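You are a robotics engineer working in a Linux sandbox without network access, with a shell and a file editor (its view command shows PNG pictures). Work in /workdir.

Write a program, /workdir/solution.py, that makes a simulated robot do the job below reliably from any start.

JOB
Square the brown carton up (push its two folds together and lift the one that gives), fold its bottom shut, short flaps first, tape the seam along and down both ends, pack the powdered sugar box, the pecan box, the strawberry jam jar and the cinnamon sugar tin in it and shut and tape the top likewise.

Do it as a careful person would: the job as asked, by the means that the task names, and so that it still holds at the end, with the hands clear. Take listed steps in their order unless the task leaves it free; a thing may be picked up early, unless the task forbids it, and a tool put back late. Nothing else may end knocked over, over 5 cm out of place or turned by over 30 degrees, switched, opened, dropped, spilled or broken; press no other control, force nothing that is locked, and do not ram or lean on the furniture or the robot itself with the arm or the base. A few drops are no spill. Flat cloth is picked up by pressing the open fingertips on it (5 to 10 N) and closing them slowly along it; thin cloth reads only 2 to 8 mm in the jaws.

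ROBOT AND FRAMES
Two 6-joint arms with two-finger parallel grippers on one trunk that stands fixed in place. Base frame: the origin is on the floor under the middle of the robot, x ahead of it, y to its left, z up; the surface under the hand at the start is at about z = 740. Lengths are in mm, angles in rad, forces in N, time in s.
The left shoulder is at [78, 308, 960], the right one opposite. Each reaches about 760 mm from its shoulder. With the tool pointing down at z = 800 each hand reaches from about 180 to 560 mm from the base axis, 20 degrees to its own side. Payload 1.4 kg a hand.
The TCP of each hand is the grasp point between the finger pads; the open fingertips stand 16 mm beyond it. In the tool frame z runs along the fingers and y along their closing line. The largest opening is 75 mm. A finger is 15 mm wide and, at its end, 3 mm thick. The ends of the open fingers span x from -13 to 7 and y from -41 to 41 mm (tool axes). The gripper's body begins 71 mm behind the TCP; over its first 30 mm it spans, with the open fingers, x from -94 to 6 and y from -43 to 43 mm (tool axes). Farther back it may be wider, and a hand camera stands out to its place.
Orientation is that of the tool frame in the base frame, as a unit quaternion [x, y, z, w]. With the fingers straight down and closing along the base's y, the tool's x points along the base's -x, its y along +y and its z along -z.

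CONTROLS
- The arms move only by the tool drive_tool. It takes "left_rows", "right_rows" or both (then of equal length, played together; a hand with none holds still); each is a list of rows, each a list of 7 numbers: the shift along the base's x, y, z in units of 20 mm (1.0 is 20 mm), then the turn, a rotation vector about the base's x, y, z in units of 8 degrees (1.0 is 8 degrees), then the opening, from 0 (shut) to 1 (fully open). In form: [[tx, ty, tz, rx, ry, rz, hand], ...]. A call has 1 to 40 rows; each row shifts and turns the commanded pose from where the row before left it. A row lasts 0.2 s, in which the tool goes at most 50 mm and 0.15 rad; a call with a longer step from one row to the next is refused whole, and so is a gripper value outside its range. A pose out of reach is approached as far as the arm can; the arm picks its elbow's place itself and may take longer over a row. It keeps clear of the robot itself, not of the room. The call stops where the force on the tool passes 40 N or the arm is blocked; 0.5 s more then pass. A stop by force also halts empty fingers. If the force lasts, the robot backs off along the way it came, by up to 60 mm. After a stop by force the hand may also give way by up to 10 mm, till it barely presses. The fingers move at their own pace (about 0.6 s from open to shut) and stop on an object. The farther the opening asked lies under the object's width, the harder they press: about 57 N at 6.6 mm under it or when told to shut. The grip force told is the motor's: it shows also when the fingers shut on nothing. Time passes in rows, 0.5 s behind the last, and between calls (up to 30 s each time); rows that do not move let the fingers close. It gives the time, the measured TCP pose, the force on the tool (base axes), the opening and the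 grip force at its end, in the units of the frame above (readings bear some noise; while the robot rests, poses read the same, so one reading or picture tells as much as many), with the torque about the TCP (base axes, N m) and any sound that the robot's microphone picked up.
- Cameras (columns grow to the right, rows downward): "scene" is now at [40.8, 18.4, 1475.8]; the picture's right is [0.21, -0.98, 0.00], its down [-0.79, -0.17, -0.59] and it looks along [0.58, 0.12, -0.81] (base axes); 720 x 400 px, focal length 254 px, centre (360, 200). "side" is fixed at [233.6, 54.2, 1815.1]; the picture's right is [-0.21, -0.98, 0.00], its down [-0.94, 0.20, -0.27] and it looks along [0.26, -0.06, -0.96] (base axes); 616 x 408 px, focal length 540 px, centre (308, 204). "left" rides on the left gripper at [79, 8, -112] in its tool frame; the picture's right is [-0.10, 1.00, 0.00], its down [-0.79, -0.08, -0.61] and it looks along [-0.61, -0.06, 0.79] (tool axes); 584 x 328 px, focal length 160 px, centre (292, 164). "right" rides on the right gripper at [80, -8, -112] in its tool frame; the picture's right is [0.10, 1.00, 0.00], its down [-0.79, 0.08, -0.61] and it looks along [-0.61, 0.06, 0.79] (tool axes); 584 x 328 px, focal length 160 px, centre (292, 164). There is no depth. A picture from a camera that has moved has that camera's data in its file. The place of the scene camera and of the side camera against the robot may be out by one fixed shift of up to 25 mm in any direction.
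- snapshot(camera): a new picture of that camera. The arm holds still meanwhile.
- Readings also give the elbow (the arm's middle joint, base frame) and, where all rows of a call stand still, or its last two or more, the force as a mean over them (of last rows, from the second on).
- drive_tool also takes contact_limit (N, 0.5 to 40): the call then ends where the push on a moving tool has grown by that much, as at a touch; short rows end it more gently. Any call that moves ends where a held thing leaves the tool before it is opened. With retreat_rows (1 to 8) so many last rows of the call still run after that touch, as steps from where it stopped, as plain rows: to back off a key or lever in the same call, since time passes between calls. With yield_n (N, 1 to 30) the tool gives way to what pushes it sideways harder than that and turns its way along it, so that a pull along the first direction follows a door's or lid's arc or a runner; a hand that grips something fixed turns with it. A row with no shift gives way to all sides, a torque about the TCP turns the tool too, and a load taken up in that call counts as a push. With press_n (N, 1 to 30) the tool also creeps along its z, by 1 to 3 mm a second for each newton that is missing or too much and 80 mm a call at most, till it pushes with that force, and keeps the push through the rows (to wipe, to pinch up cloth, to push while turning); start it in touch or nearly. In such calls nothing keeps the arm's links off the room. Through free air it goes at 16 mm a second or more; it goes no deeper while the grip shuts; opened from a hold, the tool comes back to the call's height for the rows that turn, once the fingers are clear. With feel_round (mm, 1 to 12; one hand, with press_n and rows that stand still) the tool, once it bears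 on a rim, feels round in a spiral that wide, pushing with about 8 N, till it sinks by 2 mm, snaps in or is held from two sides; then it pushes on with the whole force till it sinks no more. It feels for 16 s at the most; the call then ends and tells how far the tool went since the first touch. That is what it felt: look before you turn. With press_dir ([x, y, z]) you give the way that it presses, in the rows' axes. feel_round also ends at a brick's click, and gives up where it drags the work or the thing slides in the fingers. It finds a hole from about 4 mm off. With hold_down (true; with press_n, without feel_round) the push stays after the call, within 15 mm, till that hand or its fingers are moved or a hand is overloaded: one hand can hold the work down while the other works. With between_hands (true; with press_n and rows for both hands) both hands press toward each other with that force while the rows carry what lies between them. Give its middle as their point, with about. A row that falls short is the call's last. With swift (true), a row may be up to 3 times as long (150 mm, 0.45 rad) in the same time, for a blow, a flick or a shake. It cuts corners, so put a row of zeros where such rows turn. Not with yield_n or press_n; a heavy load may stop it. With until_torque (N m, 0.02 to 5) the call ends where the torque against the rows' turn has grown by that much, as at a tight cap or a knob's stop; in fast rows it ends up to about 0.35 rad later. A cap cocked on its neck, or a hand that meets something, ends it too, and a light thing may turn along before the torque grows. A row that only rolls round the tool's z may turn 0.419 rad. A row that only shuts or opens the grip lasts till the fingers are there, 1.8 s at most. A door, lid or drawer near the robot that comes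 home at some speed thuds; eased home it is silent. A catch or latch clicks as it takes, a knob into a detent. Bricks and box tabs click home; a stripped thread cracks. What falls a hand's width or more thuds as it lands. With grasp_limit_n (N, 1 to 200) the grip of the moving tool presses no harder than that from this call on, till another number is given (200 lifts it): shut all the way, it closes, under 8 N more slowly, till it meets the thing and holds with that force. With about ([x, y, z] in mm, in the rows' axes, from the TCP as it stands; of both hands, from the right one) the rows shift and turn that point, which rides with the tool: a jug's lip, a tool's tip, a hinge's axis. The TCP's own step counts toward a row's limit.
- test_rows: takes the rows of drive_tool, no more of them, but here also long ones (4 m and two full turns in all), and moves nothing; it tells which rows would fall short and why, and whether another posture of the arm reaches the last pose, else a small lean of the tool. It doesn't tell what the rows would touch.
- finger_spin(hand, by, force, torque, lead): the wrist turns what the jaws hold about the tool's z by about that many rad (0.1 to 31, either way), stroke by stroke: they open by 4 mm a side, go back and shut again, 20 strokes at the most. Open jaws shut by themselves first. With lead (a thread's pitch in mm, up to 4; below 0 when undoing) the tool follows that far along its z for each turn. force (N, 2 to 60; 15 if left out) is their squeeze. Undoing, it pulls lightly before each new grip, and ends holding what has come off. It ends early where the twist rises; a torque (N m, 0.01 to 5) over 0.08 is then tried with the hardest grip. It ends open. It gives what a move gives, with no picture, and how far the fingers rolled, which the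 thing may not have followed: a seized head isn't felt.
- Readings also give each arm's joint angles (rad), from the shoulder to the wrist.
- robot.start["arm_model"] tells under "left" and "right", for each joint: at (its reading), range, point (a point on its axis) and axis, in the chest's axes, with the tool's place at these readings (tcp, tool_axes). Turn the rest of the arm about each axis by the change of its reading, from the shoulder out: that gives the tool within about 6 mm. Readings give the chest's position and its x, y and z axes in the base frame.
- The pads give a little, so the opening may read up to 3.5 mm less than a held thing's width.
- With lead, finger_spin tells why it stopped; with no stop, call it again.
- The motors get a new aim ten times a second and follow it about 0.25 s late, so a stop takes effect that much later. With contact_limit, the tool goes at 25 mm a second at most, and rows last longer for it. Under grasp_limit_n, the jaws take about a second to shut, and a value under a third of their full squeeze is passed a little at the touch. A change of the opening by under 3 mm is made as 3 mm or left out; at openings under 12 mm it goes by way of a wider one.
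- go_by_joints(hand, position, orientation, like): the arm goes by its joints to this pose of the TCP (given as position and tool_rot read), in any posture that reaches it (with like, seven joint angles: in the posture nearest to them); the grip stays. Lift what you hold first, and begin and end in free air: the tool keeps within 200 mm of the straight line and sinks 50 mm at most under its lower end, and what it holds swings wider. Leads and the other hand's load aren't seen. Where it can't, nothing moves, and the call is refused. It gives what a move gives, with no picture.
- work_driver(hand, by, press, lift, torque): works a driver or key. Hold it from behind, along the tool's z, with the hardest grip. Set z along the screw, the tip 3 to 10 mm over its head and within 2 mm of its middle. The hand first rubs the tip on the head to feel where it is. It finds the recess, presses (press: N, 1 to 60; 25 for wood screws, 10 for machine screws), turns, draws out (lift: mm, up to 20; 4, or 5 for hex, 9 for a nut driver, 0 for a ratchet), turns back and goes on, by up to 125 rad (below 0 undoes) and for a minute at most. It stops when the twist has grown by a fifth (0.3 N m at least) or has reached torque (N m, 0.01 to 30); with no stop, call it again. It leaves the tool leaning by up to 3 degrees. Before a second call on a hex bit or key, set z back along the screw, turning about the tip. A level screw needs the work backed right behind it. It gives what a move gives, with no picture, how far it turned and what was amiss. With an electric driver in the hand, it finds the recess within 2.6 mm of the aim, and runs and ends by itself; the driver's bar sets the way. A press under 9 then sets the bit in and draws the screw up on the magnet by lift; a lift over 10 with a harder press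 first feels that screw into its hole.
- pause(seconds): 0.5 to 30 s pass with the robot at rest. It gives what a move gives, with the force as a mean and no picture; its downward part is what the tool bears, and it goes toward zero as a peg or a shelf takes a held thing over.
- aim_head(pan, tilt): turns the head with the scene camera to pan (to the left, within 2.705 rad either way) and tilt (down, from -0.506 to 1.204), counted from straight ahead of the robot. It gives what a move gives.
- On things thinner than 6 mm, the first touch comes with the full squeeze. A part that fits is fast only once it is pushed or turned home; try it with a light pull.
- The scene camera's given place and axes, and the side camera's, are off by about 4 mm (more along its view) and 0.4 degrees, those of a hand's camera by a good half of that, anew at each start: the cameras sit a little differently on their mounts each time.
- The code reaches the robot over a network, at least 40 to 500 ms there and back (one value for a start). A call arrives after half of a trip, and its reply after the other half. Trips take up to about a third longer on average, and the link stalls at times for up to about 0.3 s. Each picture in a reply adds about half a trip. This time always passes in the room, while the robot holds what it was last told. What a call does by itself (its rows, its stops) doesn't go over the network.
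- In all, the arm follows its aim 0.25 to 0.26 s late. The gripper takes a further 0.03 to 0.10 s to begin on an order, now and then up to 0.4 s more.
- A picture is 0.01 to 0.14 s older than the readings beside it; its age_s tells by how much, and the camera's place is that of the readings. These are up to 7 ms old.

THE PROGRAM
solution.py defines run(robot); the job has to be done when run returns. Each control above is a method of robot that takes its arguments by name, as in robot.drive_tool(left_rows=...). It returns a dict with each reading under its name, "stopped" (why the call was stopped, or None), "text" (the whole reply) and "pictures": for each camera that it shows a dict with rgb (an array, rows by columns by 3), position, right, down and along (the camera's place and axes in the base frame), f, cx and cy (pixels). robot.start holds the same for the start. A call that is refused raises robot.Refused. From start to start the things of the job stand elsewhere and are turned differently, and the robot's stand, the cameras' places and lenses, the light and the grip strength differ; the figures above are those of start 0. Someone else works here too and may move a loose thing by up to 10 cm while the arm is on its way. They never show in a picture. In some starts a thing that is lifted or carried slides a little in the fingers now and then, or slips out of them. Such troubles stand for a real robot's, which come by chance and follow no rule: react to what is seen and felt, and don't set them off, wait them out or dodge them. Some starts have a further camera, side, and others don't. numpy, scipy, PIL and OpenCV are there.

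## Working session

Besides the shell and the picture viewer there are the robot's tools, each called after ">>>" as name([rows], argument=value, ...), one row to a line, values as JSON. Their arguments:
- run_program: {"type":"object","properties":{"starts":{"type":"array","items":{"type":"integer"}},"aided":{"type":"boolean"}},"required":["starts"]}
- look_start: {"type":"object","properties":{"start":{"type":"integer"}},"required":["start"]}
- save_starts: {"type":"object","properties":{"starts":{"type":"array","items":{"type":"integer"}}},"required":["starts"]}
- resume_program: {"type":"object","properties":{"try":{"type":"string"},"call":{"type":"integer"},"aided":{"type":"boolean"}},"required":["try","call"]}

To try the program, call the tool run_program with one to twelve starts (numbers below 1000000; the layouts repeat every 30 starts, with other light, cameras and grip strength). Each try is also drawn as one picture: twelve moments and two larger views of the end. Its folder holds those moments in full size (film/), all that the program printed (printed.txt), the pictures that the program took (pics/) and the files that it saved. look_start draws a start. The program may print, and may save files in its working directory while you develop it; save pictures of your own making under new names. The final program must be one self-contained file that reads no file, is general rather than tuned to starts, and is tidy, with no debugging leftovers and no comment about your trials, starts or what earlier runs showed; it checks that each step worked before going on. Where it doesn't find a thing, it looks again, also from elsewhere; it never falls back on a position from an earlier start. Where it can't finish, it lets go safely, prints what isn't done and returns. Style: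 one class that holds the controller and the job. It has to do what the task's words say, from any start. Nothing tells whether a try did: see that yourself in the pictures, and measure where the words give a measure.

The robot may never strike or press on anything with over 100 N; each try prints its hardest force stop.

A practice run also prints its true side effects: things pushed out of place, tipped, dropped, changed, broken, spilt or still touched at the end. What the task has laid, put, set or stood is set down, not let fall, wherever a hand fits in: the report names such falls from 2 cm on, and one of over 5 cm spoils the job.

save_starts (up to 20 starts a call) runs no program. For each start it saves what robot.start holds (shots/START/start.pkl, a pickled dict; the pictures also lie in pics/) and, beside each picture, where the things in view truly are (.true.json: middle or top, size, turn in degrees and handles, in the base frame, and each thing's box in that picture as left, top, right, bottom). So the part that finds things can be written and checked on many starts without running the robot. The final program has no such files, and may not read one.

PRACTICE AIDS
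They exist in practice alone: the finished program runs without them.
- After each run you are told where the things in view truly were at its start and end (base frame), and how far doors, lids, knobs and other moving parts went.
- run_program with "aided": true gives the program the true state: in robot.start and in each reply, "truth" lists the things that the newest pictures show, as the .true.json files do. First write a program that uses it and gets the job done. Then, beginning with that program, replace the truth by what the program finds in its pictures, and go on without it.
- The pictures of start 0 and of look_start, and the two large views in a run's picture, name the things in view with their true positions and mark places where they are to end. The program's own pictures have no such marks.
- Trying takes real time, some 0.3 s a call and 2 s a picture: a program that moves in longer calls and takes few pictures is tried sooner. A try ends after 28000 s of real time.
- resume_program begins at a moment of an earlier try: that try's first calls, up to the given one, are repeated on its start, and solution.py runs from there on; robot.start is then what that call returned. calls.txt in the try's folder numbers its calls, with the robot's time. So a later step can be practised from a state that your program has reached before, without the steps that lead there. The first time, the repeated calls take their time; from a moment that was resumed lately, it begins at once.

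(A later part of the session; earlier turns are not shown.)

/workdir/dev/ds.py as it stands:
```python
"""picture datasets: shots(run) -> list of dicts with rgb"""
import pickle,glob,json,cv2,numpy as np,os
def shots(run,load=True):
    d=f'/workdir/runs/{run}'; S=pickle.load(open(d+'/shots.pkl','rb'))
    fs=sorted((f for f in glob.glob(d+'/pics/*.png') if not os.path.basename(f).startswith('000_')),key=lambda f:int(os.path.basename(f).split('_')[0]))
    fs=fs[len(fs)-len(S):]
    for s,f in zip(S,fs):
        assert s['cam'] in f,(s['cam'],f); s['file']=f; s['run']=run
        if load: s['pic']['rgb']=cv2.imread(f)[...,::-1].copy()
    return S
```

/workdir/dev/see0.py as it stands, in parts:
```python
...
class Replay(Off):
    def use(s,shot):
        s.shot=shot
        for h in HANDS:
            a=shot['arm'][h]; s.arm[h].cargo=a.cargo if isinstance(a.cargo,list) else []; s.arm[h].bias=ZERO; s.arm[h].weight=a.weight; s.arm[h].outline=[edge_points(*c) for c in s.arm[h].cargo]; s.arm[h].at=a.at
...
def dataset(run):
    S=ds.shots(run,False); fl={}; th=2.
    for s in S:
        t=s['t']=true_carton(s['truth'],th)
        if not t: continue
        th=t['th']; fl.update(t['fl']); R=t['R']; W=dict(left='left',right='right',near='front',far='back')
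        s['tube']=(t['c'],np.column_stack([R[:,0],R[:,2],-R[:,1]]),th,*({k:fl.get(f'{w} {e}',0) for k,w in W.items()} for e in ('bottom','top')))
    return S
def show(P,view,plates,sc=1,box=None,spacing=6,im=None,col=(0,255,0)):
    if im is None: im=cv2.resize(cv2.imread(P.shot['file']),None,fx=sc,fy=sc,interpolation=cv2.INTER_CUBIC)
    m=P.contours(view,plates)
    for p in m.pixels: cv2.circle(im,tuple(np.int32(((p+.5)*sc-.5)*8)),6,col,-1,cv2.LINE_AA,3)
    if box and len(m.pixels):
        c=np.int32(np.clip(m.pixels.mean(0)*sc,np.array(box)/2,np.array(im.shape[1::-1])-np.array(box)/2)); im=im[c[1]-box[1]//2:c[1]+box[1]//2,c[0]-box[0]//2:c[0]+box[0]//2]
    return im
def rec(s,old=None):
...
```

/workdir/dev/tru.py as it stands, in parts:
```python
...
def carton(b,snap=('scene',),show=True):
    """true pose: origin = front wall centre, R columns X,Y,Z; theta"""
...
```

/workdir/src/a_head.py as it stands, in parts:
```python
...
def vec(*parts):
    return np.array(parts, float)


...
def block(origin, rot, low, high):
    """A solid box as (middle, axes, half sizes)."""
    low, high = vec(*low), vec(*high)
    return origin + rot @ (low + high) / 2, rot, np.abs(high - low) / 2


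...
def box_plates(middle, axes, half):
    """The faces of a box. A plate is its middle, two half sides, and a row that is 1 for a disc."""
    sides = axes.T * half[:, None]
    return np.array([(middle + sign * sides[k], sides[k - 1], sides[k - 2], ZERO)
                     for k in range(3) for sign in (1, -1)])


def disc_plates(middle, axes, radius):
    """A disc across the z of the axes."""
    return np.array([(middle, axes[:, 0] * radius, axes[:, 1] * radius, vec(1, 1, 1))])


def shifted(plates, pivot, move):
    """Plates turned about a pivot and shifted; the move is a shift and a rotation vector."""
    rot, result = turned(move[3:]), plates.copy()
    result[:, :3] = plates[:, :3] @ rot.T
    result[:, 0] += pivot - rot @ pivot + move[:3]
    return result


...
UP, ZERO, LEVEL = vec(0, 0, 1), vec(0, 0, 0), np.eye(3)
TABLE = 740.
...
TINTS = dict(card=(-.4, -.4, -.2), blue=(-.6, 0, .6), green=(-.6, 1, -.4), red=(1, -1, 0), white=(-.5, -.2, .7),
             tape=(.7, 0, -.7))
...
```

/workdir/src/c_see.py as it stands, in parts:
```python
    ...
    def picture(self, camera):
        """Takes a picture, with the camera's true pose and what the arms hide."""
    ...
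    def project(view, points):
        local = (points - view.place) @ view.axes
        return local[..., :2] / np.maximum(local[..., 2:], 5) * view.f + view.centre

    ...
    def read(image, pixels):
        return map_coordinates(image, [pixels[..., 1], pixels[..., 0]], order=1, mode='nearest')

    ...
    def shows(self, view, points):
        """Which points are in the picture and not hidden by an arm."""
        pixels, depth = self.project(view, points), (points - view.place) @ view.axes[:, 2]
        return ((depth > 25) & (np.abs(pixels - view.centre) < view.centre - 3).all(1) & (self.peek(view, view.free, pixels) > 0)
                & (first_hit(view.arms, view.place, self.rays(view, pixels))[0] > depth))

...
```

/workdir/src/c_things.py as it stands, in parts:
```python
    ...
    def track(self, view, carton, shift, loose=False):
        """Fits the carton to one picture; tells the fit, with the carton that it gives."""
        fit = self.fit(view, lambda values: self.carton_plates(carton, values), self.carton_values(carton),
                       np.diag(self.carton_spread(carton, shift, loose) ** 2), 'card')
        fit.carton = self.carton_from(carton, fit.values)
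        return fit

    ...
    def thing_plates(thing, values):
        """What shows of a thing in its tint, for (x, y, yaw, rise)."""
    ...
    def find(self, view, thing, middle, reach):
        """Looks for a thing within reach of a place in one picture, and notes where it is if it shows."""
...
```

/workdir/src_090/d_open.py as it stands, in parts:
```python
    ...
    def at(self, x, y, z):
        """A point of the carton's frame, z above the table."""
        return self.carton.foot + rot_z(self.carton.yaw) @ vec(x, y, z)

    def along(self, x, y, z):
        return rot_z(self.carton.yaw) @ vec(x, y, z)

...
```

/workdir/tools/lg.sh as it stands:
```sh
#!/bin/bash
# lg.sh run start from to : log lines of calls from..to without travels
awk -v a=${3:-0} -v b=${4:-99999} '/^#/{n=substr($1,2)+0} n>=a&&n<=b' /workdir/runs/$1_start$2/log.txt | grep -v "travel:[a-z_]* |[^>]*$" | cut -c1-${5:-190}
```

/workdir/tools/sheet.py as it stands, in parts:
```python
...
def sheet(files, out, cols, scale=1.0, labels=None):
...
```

```bash
cd /workdir && cat > /tmp/a.py <<'E'
exec(open('/workdir/dev/see0.py').read())
class St(Off):
    def call(s,c,**k): return s.robot.start
def find_edge(self, view):
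    points = np.array([[(x, y, TABLE) for y in range(-500, 301, 20)] for x in range(120, 460, 4)])
    red = np.quantile(self.read(view.light[..., 0], self.project(view, points)), .65, axis=1)
    return points[np.flatnonzero(red < red[-12:].mean() - .3).max(initial=0), 0, 0] + 4
for st in range(30):
    self=St(st); view=self.picture('scene'); print(f'{find_edge(self,view)-self.edge:.0f}',end=' ')
for r in sorted(glob.glob('runs/090_*')):
    st=int(r.split('start')[1]); S=ds.shots(r[5:],False); P=Replay(st); P.use(S[2]); print(f'|{find_edge(P,P.picture("scene"))-P.edge:.0f}',end=' ')
E
python3 /tmp/a.py
cat > dev/t14.py <<'E'
"""gun model overlay in hand pictures"""
exec(open('/workdir/dev/see0.py').read())
S={s['n']:s for s in ds.shots('090_start21',False)}; P=Replay(21); ims=[]
print(S[131]['truth']['red tape gun'])
for n in (7,131,11,227):
    P.use(S[n]); v=P.picture('right'); g=S[n]['truth']['red tape gun']; f0=vec(*g['centre'][:2],740); P.gun.yaw=g['yaw']
    fit=P.fit(v,lambda w: shifted(P.thing_plates(P.gun,vec(*f0[:2],g['yaw'])),f0,w),np.zeros(6),np.diag(vec(12,12,8,2,2,3)**2),'red'); print(fit.values,fit.share)
    ims.append(show(P,v,shifted(P.thing_plates(P.gun,vec(*f0[:2],g['yaw'])),f0,fit.values),2,(500,600)))
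sheet(ims,'view/a.png',4,.9)
E
python3 dev/t14.py
```

```text
0 0 -1 1 1 -1 -2 -3 -1 -2 -2 -3 0 -36 2 -1 -3 0 0 -3 2 2 -1 2 -1 1 1 -1 -1 -1 |0 |1 |2 |3 |-3 |1 |-2 {'name': 'red tape gun', 'centre': [451.0, -590.0, 769.0], 'size': [307.0, 125.0, 58.0], 'yaw': 16.0, 'tilt': 0, 'foot_top_z': [740.0, 798.0], 'handles': [[366.0, -633.0, 769.0]]}
[ 9.9 -9.7 -0.1 -0.9 -0.1  5. ] 0.7144188373577125
[-2.7  0.3 -3.  -0.2 -1.2  5.1] 0.7903019999430323
[10.4 -2.   1.9 -1.5 -1.2  4.4] 0.7062476089864679
[-2.7 -2.1 -0.8 -0.6 -1.8  4.4] 0.7960750958069152
```

View /workdir/view/a.png

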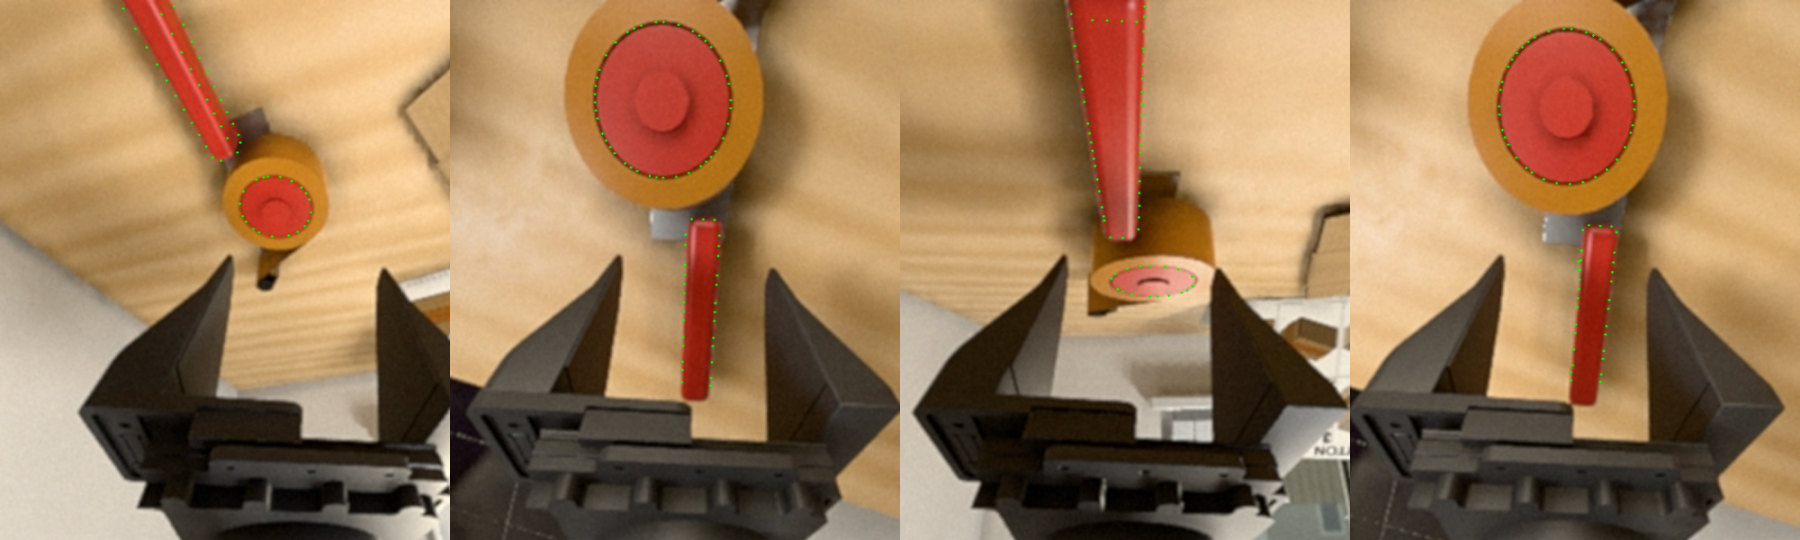

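```bash
cd /workdir && cat > dev/t14.py <<'E'
"""gun model calibration"""
exec(open('/workdir/dev/see0.py').read())
def model(w): return np.vstack([box_plates(*block(ZERO,LEVEL,(-153+w[0],-28+w[2],14),(-27+w[1],-6+w[3],44+w[4]))),disc_plates(vec(33,8,54+w[5]),LEVEL,37+w[6])])
A=[]
for r in sorted(glob.glob('runs/090_*'))+['runs/089_start0']:
  st=int(r.split('start')[1]); P=Replay(st)
  for s in ds.shots(r[5:],False):
    if s['cam']=='right' and s['who'][:6] in('survey','look_a') and s['step'] in(0,6,11,12) and 'red tape gun' in s['truth']:
        P.use(s); v=P.picture('right'); g=s['truth']['red tape gun']; f0=vec(*g['centre'][:2],740)
        P.gun.foot=f0; P.gun.yaw=g['yaw']; P.find(v,P.gun,f0,40); f0=P.gun.foot
        fit=P.fit(v,lambda w: shifted(shifted(model(w[6:]),ZERO,vec(*f0,0,0,P.gun.yaw)),f0,w[:6]),np.zeros(13),np.diag(vec(5,5,3,1,1,2,12,5,3,3,3,2,2)**2),'red'); print(st,s['n'],fit.values[6:],f'{fit.share:.2f}',np.sqrt(np.diag(fit.doubt))[6:8]); A.append(fit.values[6:])
print(np.median(A,0))
E
python3 dev/t14.py
```

```text
1 7 [ 0.8  0.   1.7 -1.4  0.5 -0.1 -0.6] 0.71 [2.8 3.5]
1 11 [ 1.   0.   1.8 -1.4 -0.2 -0.4  0.5] 0.64 [3.7 4.3]
16 7 [ 0.  -2.1  0.  -0.4 -0.3  0.1 -0.7] 0.79 [12.   2.9]
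16 13 [ 0.   1.3  0.4 -1.2  0.6 -0.6  0.2] 0.70 [12.   4.2]
21 7 [-0.  -0.5  1.3 -2.3  0.3 -0.1  0.2] 0.76 [12.   2.8]
21 11 [-2.8  1.2 -0.3 -1.   0.6  0.   0.7] 0.69 [3.9 4.3]
21 131 [ 0.1  2.2  0.3 -1.7 -0.  -0.1 -0.2] 0.81 [12.   1.8]
21 227 [ 2.   1.2  0.5 -1.4 -0.3 -0.   0.3] 0.81 [11.   1.8]
24 7 [-1.3  0.7  2.5 -2.7  1.5 -0.4 -0.8] 0.71 [3.1 3.6]
24 12 [-0.6  0.1  0.3 -1.3 -0.1 -0.9 -0.2] 0.75 [3.8 4.2]
26 7 [-5.8 -0.   2.5 -2.8  1.4  0.3  0.3] 0.70 [3.5 3.7]
26 13 [-4.7  0.  -0.3 -1.1 -0.1  0.9  1.2] 0.72 [4.2 4.4]
26 155 [ 0.3  0.5 -0.3 -1.8  0.1  0.4  1.5] 0.81 [11.8  1.7]
26 254 [-0.   0.4 -0.6 -1.8  0.1  0.5  1.7] 0.81 [12.   1.9]
3 7 [ 1.4  0.1 -0.   0.1  0.1 -0.  -0.1] 0.80 [11.   4.1]
3 11 [ 1.1 -0.6 -0.1 -0.6 -0.4  0.7  1.1] 0.72 [3.8 4.2]
3 151 [ 0.  -2.2 -1.3 -1.2 -0.2  1.1  2.4] 0.81 [12.   1.9]
3 251 [-1.1 -1.7 -1.2 -1.4 -0.5  1.1  1.8] 0.75 [6.1 2. ]
9 7 [-5.6 -0.   1.6 -2.1 -0.1  0.8  1. ] 0.73 [3.7 5. ]
9 13 [ 1.8 -0.9 -0.6 -1.  -0.3  0.7  2.5] 0.63 [3.9 4.2]
9 156 [ 0.6 -0.9 -1.2 -2.   0.1  0.9  2.8] 0.77 [11.1  1.7]
0 596 [ 1.4  1.2  0.1 -1.6 -0.   0.2  0.9] 0.81 [11.5  1.8]
0 695 [ 1.2  1.2  0.4 -1.5 -0.2  0.2  0.9] 0.82 [11.3  1.8]
[ 0.   0.   0.1 -1.4 -0.   0.2  0.7]
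```

```bash
cd /workdir && grep -h "roll_long:8\|stand_up:10\|take_gun:5\|pick:7" runs/090_*/log.txt runs/089_start0/log.txt | cut -c1-75 | awk '{print $2,$NF,$(NF-1),$(NF-2)}' | head -5; grep -ho "roll_long:8 [^|]*\|stand_up:10 [^|]*\|take_gun:5 [^|]*" runs/090_*/log.txt | sed 's/ [lr](.* w/ w/' | tr '\n' ' '; echo; grep -ho ">>.*" runs/0[89]*/log.txt | sed 's/[0-9.-]\+/N/g' | sort | uniq -c | sort -rn | cut -c1-200 | head -20; tools/lg.sh 090 21 124 200 170
```

```text
take_gun:5 -11 yaw 473,-177,8
stand_up:10 -1 yaw 489,-155,74
take_gun:5 -83 yaw 436,-170,6
stand_up:10 ya 474,-164,79 c
roll_long:8 yaw 439,-240,130 c
take_gun:5 w22  stand_up:10 w0  take_gun:5 w22  stand_up:10 w3  roll_long:8 w3  roll_long:8 w0  take_gun:5 w22  stand_up:10 w3  roll_long:8 w2  roll_long:8 w2  take_gun:5 w22  take_gun:5 w22  take_gun:5 w22  stand_up:10 w0  take_gun:5 w22  stand_up:10 w3  roll_long:8 w3  roll_long:8 w3  take_gun:5 w22  take_gun:5 w22  take_gun:5 w22  stand_up:10 w3  roll_long:8 w3  roll_long:8 w3  take_gun:5 w0  take_gun:5 w0  take_gun:5 w22  stand_up:10 w3  roll_long:8 w2  roll_long:8 w0  take_gun:5 w22  
     56 >>heard: rip
     14 >>right hand out of reach, approached as far as the arm can: row N (row N: joint N at its end (N is at the shoulder); short by N mm and N rad)
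     11 >>the right forearm leant on something, up to N N
     11 >>heard: snap
     11 >>heard: rip, rip
      5 >>the right forearm leant on something, up to N N  >>hardest press of base, trunk or arm so far: N N
      5 >>right hand out of reach, approached as far as the arm can: row N (row N: the arm would meet the other arm; short by N mm and N rad)
      5 >>left hand out of reach, approached as far as the arm can: row N (row N: joint N at its end (N is at the shoulder); short by N mm and N rad)
      4 >>the left forearm leant on something, up to N N
      4 >>right hand out of reach, approached as far as the arm can: row N (row N: joint N, N at its end (N is at the shoulder); short by N mm and N rad)
      4 >>left hand out of reach, approached as far as the arm can: row N (row N: joint N, N at its end (N is at the shoulder); short by N mm and N rad)
      3 >>right hand out of reach, approached as far as the arm can: row N (row N: the arm would meet the other arm; short by N mm and N rad)  >>the left forearm leant on something, up to N N
      3 >>right hand out of reach, approached as far as the arm can: row N (row N: the arm can't take that pose from this posture; short by N mm and N rad)
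      3 >>left hand out of reach, approached as far as the arm can: row N (row N: the arm would meet the robot's body; short by N mm and N rad)
      3 >>left hand out of reach, approached as far as the arm can: row N (row N: the arm would meet the other arm; short by N mm and N rad)
      2 >>the left forearm leant on something, up to N N  >>hardest press of base, trunk or arm so far: N N  >>stopped in row N (right hand): the force on the tool passed its limit at N N (the reading
      2 >>the left forearm leant on something, up to N N  >>hardest press of base, trunk or arm so far: N N
      2 >>stopped in row N (right hand): the force on the tool passed its limit at N N (the readings are from after the
      2 >>stopped in row N (right hand): the arm was blocked (hand on something outside); the commanded pose is now the 
      2 >>stopped in row N (left hand): the force on the tool passed its limit at N N (the readings are from after the 
#125 fold_longs:19 l(-50,6,208) e[10 6 23] F[0 -1 -2] w30 | c 423,-223,130 yaw -67 th 88 up [-4, -100, 0] bB=77 fB=90 lB=90 rB=90
#126 fold_longs:20 l(-60,3,185) e[0 3 0] F[0 -1 -9] w30 r(72,30,197) e[-5 9 13] F[1 0 -4] w42 | c 421,-218,126 yaw -67 th 88 bB=90 fB=90 lB=90 rB=90
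#127 fold_longs:21 r(124,-1,239) e[-1 -1 0] F[0 1 -1] w42 | c 421,-218,126 yaw -67 th 88 bB=90 fB=90 lB=90 rB=90 fT=2
== 6 tape the bottom (call 128)
   gun [ 451. -590.  740.] 16.0
#132 take_gun:4 r(368,-171,29) e[2 -3 0] F[0 1 -1] w74 | c 421,-218,126 yaw -67 th 88 bB=90 fB=90 lB=90 rB=90
#133 take_gun:5 r(371,-169,30) e[6 -1 1] F[-1 0 0] w22 | c 421,-218,126 yaw -67 th 88 bB=90 fB=90 lB=90 rB=90
#134 take_gun:10 r(352,-172,162) e[0 1 3] F[0 0 0] w22 R[418  14 -26] | c 421,-218,126 yaw -67 th 88 bB=90 fB=90 lB=90 rB=90
#136 roll:3 r(88,2,214) e[3 2 0] F[0 0 -1] w22 R[74 -1 32] | c 421,-218,126 yaw -67 th 88 bB=90 fB=90 lB=90 rB=90
#141 roll:3 r(85,-1,192) e[0 -1 -4] F[0 -1 -3] w22 R[81  2 10] | c 421,-218,126 yaw -67 th 88 bB=90 fB=90 lB=90 rB=90  >>heard: rip
#144 roll:3 r(84,-1,193) e[-12 -1 -2] F[1 -1 -5] w22 R[84 -2 10] | c 421,-218,126 yaw -67 th 88 bB=90 fB=90 lB=90 rB=90
#147 roll:3 r(67,2,197) e[9 2 1] F[-1 2 -8] w22 R[69  0 10] | c 422,-218,126 yaw -67 th 88 bB=90 fB=90 lB=90 rB=90  >>heard: rip
#150 roll:3 r(28,1,195) e[8 1 -1] F[-1 2 -8] w22 R[31  0  8] | c 422,-218,126 yaw -67 th 88 bB=90 fB=90 lB=90 rB=90  >>heard: rip, rip
#151 roll:3 r(21,3,232) e[1 3 2] F[0 1 -3] w22 R[23  1 46] | c 422,-218,126 yaw -67 th 88 bB=90 fB=90 lB=90 rB=90
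tack 4
#152 let_go:4 l(-94,5,227) e[-1 -1 2] F[-1 0 1] w30 R[21  2 46] | c 421,-218,126 yaw -67 th 88 bB=90 fB=90 lB=90 rB=90 fT=2
#154 travel:roll_end | c 421,-218,126 yaw -67 th 88 bB=90 fB=90 lB=90 rB=90 fT=2  >>heard: snap
#161 roll:3 l(-114,1,154) e[-3 1 -2] F[3 0 -2] w0 r(126,2,139) e[4 2 1] F[0 1 -2] w22 R[126   0 -48] | c 421,-218,126 yaw -67 th 88 bB=90 fB=90 lB=90 fT=2
#164 roll:3 l(-107,1,155) e[-3 1 -2] F[2 0 -2] w0 r(119,2,139) e[4 2 1] F[0 1 -1] w22 R[119   3 -45] | c 421,-218,126 yaw -67 th 88 bB=90 fB=90 lB=90 fT=2
#165 roll:3 l(-103,-1,160) e[1 -1 3] F[6 0 -1] w0 r(105,0,139) e[-10  0  1] F[-5 0 -1] w22 R[114  -3 -45] | c 421,-214,126 yaw -66 th 88 bB=90 fB=90 lB=90  >>heard: rip
#168 roll:3 r(114,0,158) e[-1 0 1] F[-6 2 -3] w22 R[115  -2 -28] | c 422,-214,127 yaw -66 th 88 bB=90 fB=90 lB=90  >>heard: rip
#171 roll:3 r(114,0,173) e[-1 0 0] F[-6 1 -2] w22 R[111  -1 -10] | c 425,-216,135 yaw -66 th 88 up [9, -100, 0] bB=90 fB=90 lB=90
#172 roll:3 l(-107,-1,155) e[-3 -1 -2] F[2 0 -1] w0 r(108,0,210) e[3 0 0] F[0 2 -2] w22 R[102  -2  25] | c 423,-212,126 yaw -66 th 88 bB=90 fB=90 lB=90
#173 let_go:4 l(-151,-1,167) e[0 0 2] F[0 0 0] w0 R[103  -3  24] | c 423,-212,126 yaw -66 th 88 bB=90 fB=90 lB=90
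end 2
#174 roll:3 r(89,2,217) e[4 2 3] F[0 1 -3] w22 R[86  1 31] | c 423,-212,126 yaw -66 th 88 bB=90 fB=90 lB=90
#180 roll:3 r(88,0,192) e[3 0 -4] F[0 -1 -4] w22 R[85  1  9] | c 423,-212,126 yaw -65 th 88 bB=90 fB=90 lB=90  >>heard: rip
#183 roll:3 r(87,-2,193) e[-9 -2 -2] F[1 -1 -4] w22 R[85 -2 10] | c 423,-212,126 yaw -65 th 88 bB=90 fB=90 lB=90
#186 roll:3 r(49,2,196) e[8 2 1] F[-1 2 -8] w22 R[52  0 10] | c 423,-212,126 yaw -66 th 88 bB=90 fB=90 lB=90  >>heard: rip
#189 roll:3 r(-9,2,196) e[6 2 0] F[-1 2 -8] w22 R[-8  2 10] | c 423,-211,126 yaw -65 th 88 bB=90 fB=90 lB=90  >>heard: rip, rip
#190 roll:3 r(-15,3,231) e[0 3 1] F[0 0 -1] w22 R[-13   2  45] | c 423,-211,126 yaw -65 th 88 bB=90 fB=90 lB=90
seam 4
#191 travel:return_gun | c 423,-211,126 yaw -65 th 88 bB=90 fB=90 lB=90  >>heard: snap
#192 set_gun:2 r(371,-188,37) e[3 -1 2] F[-1 0 0] w22 R[ 441   -7 -148] | c 423,-211,126 yaw -65 th 88 bB=90 fB=90 lB=90
#194 set_gun:4 r(373,-186,31) e[5 2 4] F[0 0 -1] w22 R[ 442   -4 -151] | c 423,-211,126 yaw -65 th 88 bB=90 fB=90 lB=90
#195 set_gun:6 r(373,-186,31) e[4 1 2] F[-1 0 0] w22 R[ 443   -3 -152] | c 423,-211,126 yaw -65 th 88 bB=90 fB=90 lB=90
#196 set_gun:7 r(368,-188,29) e[-1 0 0] F[0 0 0] w74 R[ 444   -3 -156] | c 423,-211,126 yaw -65 th 88 bB=90 fB=90 lB=90
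#197 set_gun:8 r(356,-191,139) e[-1 1 0] F[0 0 1] w74 R[ 444   -3 -155] | c 423,-211,126 yaw -65 th 88 bB=90 fB=90 lB=90
```

```bash
cd /workdir && cat > dev/t15.py <<'E'
"""tape contrast"""
exec(open('/workdir/dev/see0.py').read())
np.set_printoptions(precision=0)
def tape_on(self, view, points):
    def level(ys): return np.array([self.read(image, self.project(view, points + self.along(0, y, 0))) for y in ys])
    image = view.light @ np.float32(TINTS['tape'])
    return 100*(np.median(level((-16, -10, 10, 16)), 0) - level((-50, -42, 42, 50)).mean(0))
for r,st,ns in (('090_start21',21,(128,160,188,198,211,224,276)),('089_start0',0,None),('090_start26',26,None)):
    S=dataset(r); P=Replay(st)
    c=[s for s in S if s['cam']=='scene' and s['t'] and (s['n'] in ns if ns else s['step'] in (6,11,12) and s['who']=='look:1')]
    for s in c if ns else c[::6]+c[-1:]:
        P.use(s); v=P.picture('scene'); P.carton=rec(s); f=P.track(v,P.carton,10); P.carton=f.carton; H=P.carton.hinge+6
        pts=np.array([P.at(x,0,H) for x in np.linspace(-94,94,12)]+[P.at(-104,0,H-z) for z in (10,26,42,58)])
        print(st,s['n'],f'{f.share:.2f}',tape_on(P,v,pts).astype(int),''.join('.x'[int(k)] for k in ~P.shows(v,pts)))
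E
python3 dev/t15.py
```

```text
21 128 0.62 [10 -4 -1  1 12 19 19 16  6  0  0  0  2  2  3  2] xxxxxx......x...
21 160 0.56 [ 0  0  0  0  0  0  0 39 43 44 45 47  0  1  2  2] ................
21 188 0.58 [ 0  0  0  0  0  0  0 42 49 29 22 24  0  1  2  2] ................
21 198 0.58 [ 0  0  0  0  1 35 38 40 41 42 43 45  0  1  1  2] ................
21 211 0.62 [20 22 26 30 34 36 36  0  0  0  0  0 19  9 -1 -9] ................
21 224 0.56 [25 27 30 33 36 37 38  3  0  0  0  0 41 40 39 25] ..............xx
21 276 0.54 [24 25 27 30 33 36 36 38 39 40 41 43 38 37 38 27] ................
0 606 0.67 [-4 -5  0 10 13 15  5  0  0  0  0 18  2 11 10 15] xxxxxxx.....xxxx
0 632 0.64 [ 3  0  0  0  0  0  0 24 29 34 38 41 20 19 19 33] xx..........xxxx
0 664 0.66 [ 0  0  0  0  0 15 20 24 29 34 37 40  0  0  2 13] ................
0 710 0.58 [ 5  5  6  8 11 15 19  0  0  0  0  0 25 41 40 38] x...........xxxx
0 735 0.59 [ 7  6  6  7 11 15 18  0  3 29 15 14 22 29 29 29] ................
0 746 0.60 [ 7  5  6  8 11 15 19 24 28 33 36 38 22 30 30 30] ................
26 166 0.60 [  1 -15 -12 -12  -5  -1   2  -1   0   2   0   0  18  14   4   0] xxxxxxxxx...xx..
26 193 0.55 [ 4  6  3  2 -7 -4 -4 -6  0  4  5  3 -2 -2  4 12] x...........xxxx
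26 224 0.64 [ -2  -3   4   4 -12 -23 -27 -16   3   2   0  -1   0   1   0   0] ................
26 269 0.54 [ 6 -3  5  5 -4 -3 -4 -8  6  5  0 -2  1  2  4  6] x...........xxxx
26 292 0.48 [ 0 -2  5  5 -3 -3 -3  1  4  2  5  9 13 37 39 20] ...............x
26 304 0.51 [-1 -4  5  7 -7 -8 -2  1  5  5 -1 -5 -3 -7  3  1] ............xxxx
```

```bash
cd /workdir && cat > dev/t15.py <<'E'
"""tape contrast"""
exec(open('/workdir/dev/see0.py').read())
np.set_printoptions(precision=0)
def tape_on(self, view, points):
    def level(ys): return np.array([[self.read(view.light[...,c], self.project(view, points + self.along(0, y, 0))) for y in ys] for c in range(3)])
    return 100*(np.median(level((-16, -10, 10, 16)), 1) - level((-50, -42, 42, 50)).mean(1))
ims=[]
for r,st,ns in (('090_start21',21,(198,276)),('089_start0',0,(664,710,746))):
    S=dataset(r); P=Replay(st)
    for s in [s for s in S if s['n'] in ns]:
        P.use(s); v=P.picture('scene'); P.carton=rec(s); f=P.track(v,P.carton,10); P.carton=f.carton; H=P.carton.hinge+6
        pts=np.array([P.at(x,0,H) for x in np.linspace(-94,94,12)]+[P.at(-104,0,H-z) for z in (10,26,42,58)])
        print(st,s['n']);print(tape_on(P,v,pts).astype(int)); c=np.int32(P.project(v,P.at(0,0,H-20))); ims.append(cv2.imread(s['file'])[c[1]-55:c[1]+55,c[0]-55:c[0]+55])
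sheet(ims,'view/a.png',5,3)
E
python3 dev/t15.py
```

```text
21 198
[[  1   0   0   0   0   3   3   2   2   2   2   3  -2  -3  -5  -6]
 [  1   0   0   0   0 -11 -12 -13 -13 -13 -14 -13  -2  -4  -6  -6]
 [  1   0   0   0   0 -47 -51 -54 -56 -58 -60 -61  -3  -5  -8  -9]]
21 276
[[  8   3   3   3   3   3   4   4   3   3   3   4   4   6   5   2]
 [ -4 -10 -10 -11 -11 -11 -11 -10 -11 -12 -12 -12 -10  -6  -7  -7]
 [-25 -33 -36 -40 -45 -47 -48 -49 -51 -54 -56 -58 -51 -48 -49 -38]]
0 664
[[  0   0   1   1   0   6   5   4   4   4   4   4   0   0   0   3]
 [  0   0   1   1   0  -3  -6  -8  -9  -9 -10 -11   0   0   0  -2]
 [  0   0   1   1   0 -15 -23 -30 -37 -44 -49 -53   0   0  -2 -16]]
0 710
[[ 15  12  11  10   8   7   5   1   0   0   0   0  19  21  47  46]
 [  8   5   4   2  -1  -3  -5   0   0   0   1   0   6   3  30  31]
 [  8   4   2  -1  -7 -14 -22   0   0   1   1   0 -16 -36  -9  -9]]
0 746
[[ 16  13  12  10   8   7   5   5   5   4   4   5  14  13  12  11]
 [  8   6   4   2   0  -3  -6  -7  -8  -9 -10  -9   3   2   1   0]
 [  6   5   2   0  -7 -14 -22 -29 -35 -42 -48 -49 -17 -29 -30 -30]]
```

View /workdir/view/a.png

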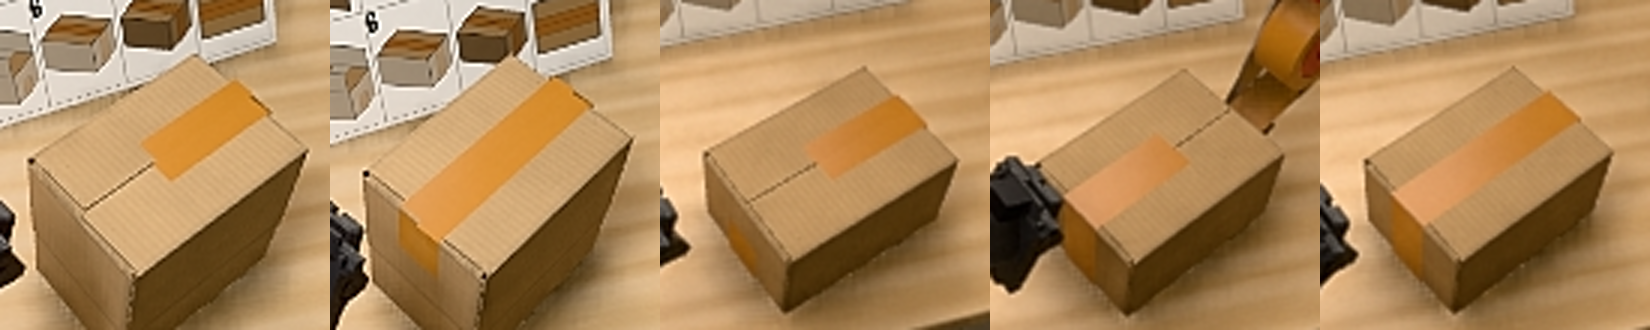

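```bash
cd /workdir && grep -h -A2 "out of reach" runs/090_*/log.txt runs/08[5-9]*/log.txt | sed 's/|[^>]*//; s/hand out of reach, approached as far as the arm can//' | cut -c1-230 | head -50; grep -h "leant" runs/090_*/log.txt runs/08[7-9]*/log.txt | sed 's/|[^>]*//' | cut -c1-200 | head
```

```text
#51 travel:stand_up >>left : row 2 (row 2: the arm can't take that pose from this posture; short by 10.0 mm and 0.0 rad)
#54 stand_up:9 l(-63,-129,183) e[5 -32 23] F[4 15 12] w60 >>left : row 39 (row 39: joint 6 at its end (1 is at the shoulder); short by 4.0 mm and 0.105 rad)
#55 stand_up:10 l(-63,-129,190) e[0 0 7] F[0 0 0] w0 
#56 stand_up:17 l(-30,-170,181) e[-62 -106 -101] F[60 -51 -165] w0 >>left : row 11 (row 11: joint 6 at its end (1 is at the shoulder); short by 3.0 mm and 0.105 rad)
#57 stand_up:18 l(14,-20,243) e[3 -1 4] F[-1 -1 0] w0 
#58 stand_up:18 l(16,-5,246) e[1 -1 1] F[-1 -1 0] w0 
--
#124 roll_long:7 l(-105,-8,235) e[-9 38 9] F[-18 22 -6] w40 >>left : row 9 (row 9: the arm would meet the other arm; short by 9.0 mm and 0.052 rad)
#125 roll_long:8 l(-105,-6,232) e[0 2 -2] F[0 -1 0] w0 >>left : row 1 (row 1: the arm would meet the other arm; short by 4.0 mm and 0.0 rad)
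#126 roll_long:9 l(-104,-7,232) e[-16 17 36] F[17 -23  3] w0 >>left : row 1 (row 1: the arm would meet the other arm; short by 14.0 mm and 0.052 rad)
#127 fold_longs:12 r(126,26,181) e[49 0 -42] F[-18 -5 12] w0 >>right : row 1 (row 1: the arm would meet the other arm; short by 9.0 mm and 0.035 rad)
FAILED too many stops
--
#52 travel:stand_up l(-94,-141,189) e[7 4 31] F[-6 -4 1] w60 r(173,-59,232) e[0 1 2] F[0 0 -1] w15 >>left : row 33 (row 33: the arm would meet the robot's body; short by 3.0 mm and 0.0 rad)  >>stopped in row 33 (left hand): the ar
#55 stand_up:9 l(-54,-127,181) e[-31 -14 35] F[36 20 -3] w60 >>left : row 7 (row 7: the arm would meet the robot's body; short by 8.0 mm and 0.0 rad)
#56 stand_up:10 l(-54,-127,181) e[0 0 -1] F[0 0 0] w0 
#57 stand_up:17 l(-68,78,252) e[2  3 -13] F[3 2 -4] w0 
--
#180 settle:roll_end l(-150,-7,156) e[0 -7 0] F[7 0 -5] w0 r(116,-4,114) e[-27 -4 -23] F[-1 -1 -2] w22 R[114   4 -69] >>right : row 1 (row 1: the arm can't take that pose from this posture; short by 20.0 mm and 0.07 rad)
#184 roll:3 l(-113,-0,174) e[-2 0 17] F[3 0 -3] w0 r(126,16,156) e[4 16 17] F[-1 0 -5] w22 R[130  16 -34] 
#187 roll:3 l(-107,-1,173) e[-3 -1 16] F[1 0 -1] w0 r(117,17,156) e[2 17 18] F[-1 0 -5] w22 R[119  13 -28] 
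--
#195 roll:3 l(-109,0,170) e[-5 0 13] F[3 0 -2] w0 r(117,14,186) e[12 14 -23] F[-3  3 -13] w22 R[111   9   0] >>right : row 3 (row 3: the arm can't take that pose from this posture; short by 9.0 mm and 0.052 rad)
#196 let_go:4 l(-148,1,174) e[6 1 -6] F[0 0 -1] w0 R[115   6  -6] 
end 0
--
#212 roll:3 r(36,-12,158) e[91 -11 -6] F[8  8 -21] w22 R[ 32 -13 -26] >>right : row 1 (row 1: joint 4 at its end (1 is at the shoulder); short by 9.0 mm and 0.017 rad)
FAILED too many stops
--
#396 settle:relay l(-286,-47,59) e[16 13 16] F[-1 -1 -2] w48 jar[-290  -43   57] h35,44 >>left : row 1 (row 1: the arm would meet the robot's body; short by 21.0 mm and 0.087 rad)
#397 relay:9 l(-285,-44,56) e[18 16 28] F[7  8 -19] w48 jar[-289  -40   58] h34,47 >>left : row 3 (row 3: the arm would meet the robot's body; short by 3.0 mm and 0.0 rad)
#398 relay:11 l(-293,-49,45) e[-8 -5 -11] F[-3 -4 9] w69 r(-52,-2,212) e[1 -1 -1] F[0 0 0] w59 jar[-289  -41   58] h36,44 >>stopped in row 2 (left hand): the force on the tool passed its limit at 40 N (the readings are from after 
#399 relay:12 l(-303,-64,88) e[0 -4 -3] F[-1 0 1] w72 jar[-288  -41   58] h36,44 
#333 pack_thing:10 r(-45,53,57) e[8 23 19] F[-1 -3 -1] w0 sugar[-302   39   18] h0,36 >>the right forearm leant on something, up to 7 N
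#334 pack_thing:12 r(-45,53,56) e[8 23 18] F[-1 -3 0] w61 sugar[-302   39   18] h0,36 >>the right forearm leant on something, up to 10 N
#335 pack_thing:13 r(-54,-1,217) e[-1 -1 0] F[0 0 1] w61 sugar[-302   39   18] h0,36 >>the right forearm leant on something, up to 10 N
#376 pack_thing:10 r(-53,12,61) e[0 42 27] F[1 -4 0] w47 pecan[-44  14  68] h51,33 >>the right forearm leant on something, up to 13 N
#377 pack_thing:12 r(-52,13,61) e[1 43 27] F[1 -4 0] w59 pecan[-43  17  29] h10,38 >>the right forearm leant on something, up to 14 N
#378 pack_thing:13 r(-52,0,212) e[1 0 -1] F[0 0 0] w59 pecan[-43  15  23] h7,33 >>the right forearm leant on something, up to 14 N
#415 pack_thing:12 r(51,40,59) e[-2 10 13] F[0 0 -1] w61 jar[45 56 29] h7,45 >>the right forearm leant on something, up to 6 N
#416 pack_thing:13 r(52,2,227) e[-1 2 2] F[0 0 1] w61 jar[44 55 29] h7,44 >>the right forearm leant on something, up to 6 N
#452 pack_thing:10 r(50,-6,72) e[-3 24 30] F[1 -1 -3] w54 tin[46 -2 73] h52,42 >>the right forearm leant on something, up to 9 N
#453 pack_thing:12 r(48,3,67) e[-5 33 25] F[0 -2 -1] w66 tin[48 -8 39] h-2,81 >>the right forearm leant on something, up to 11 N
```

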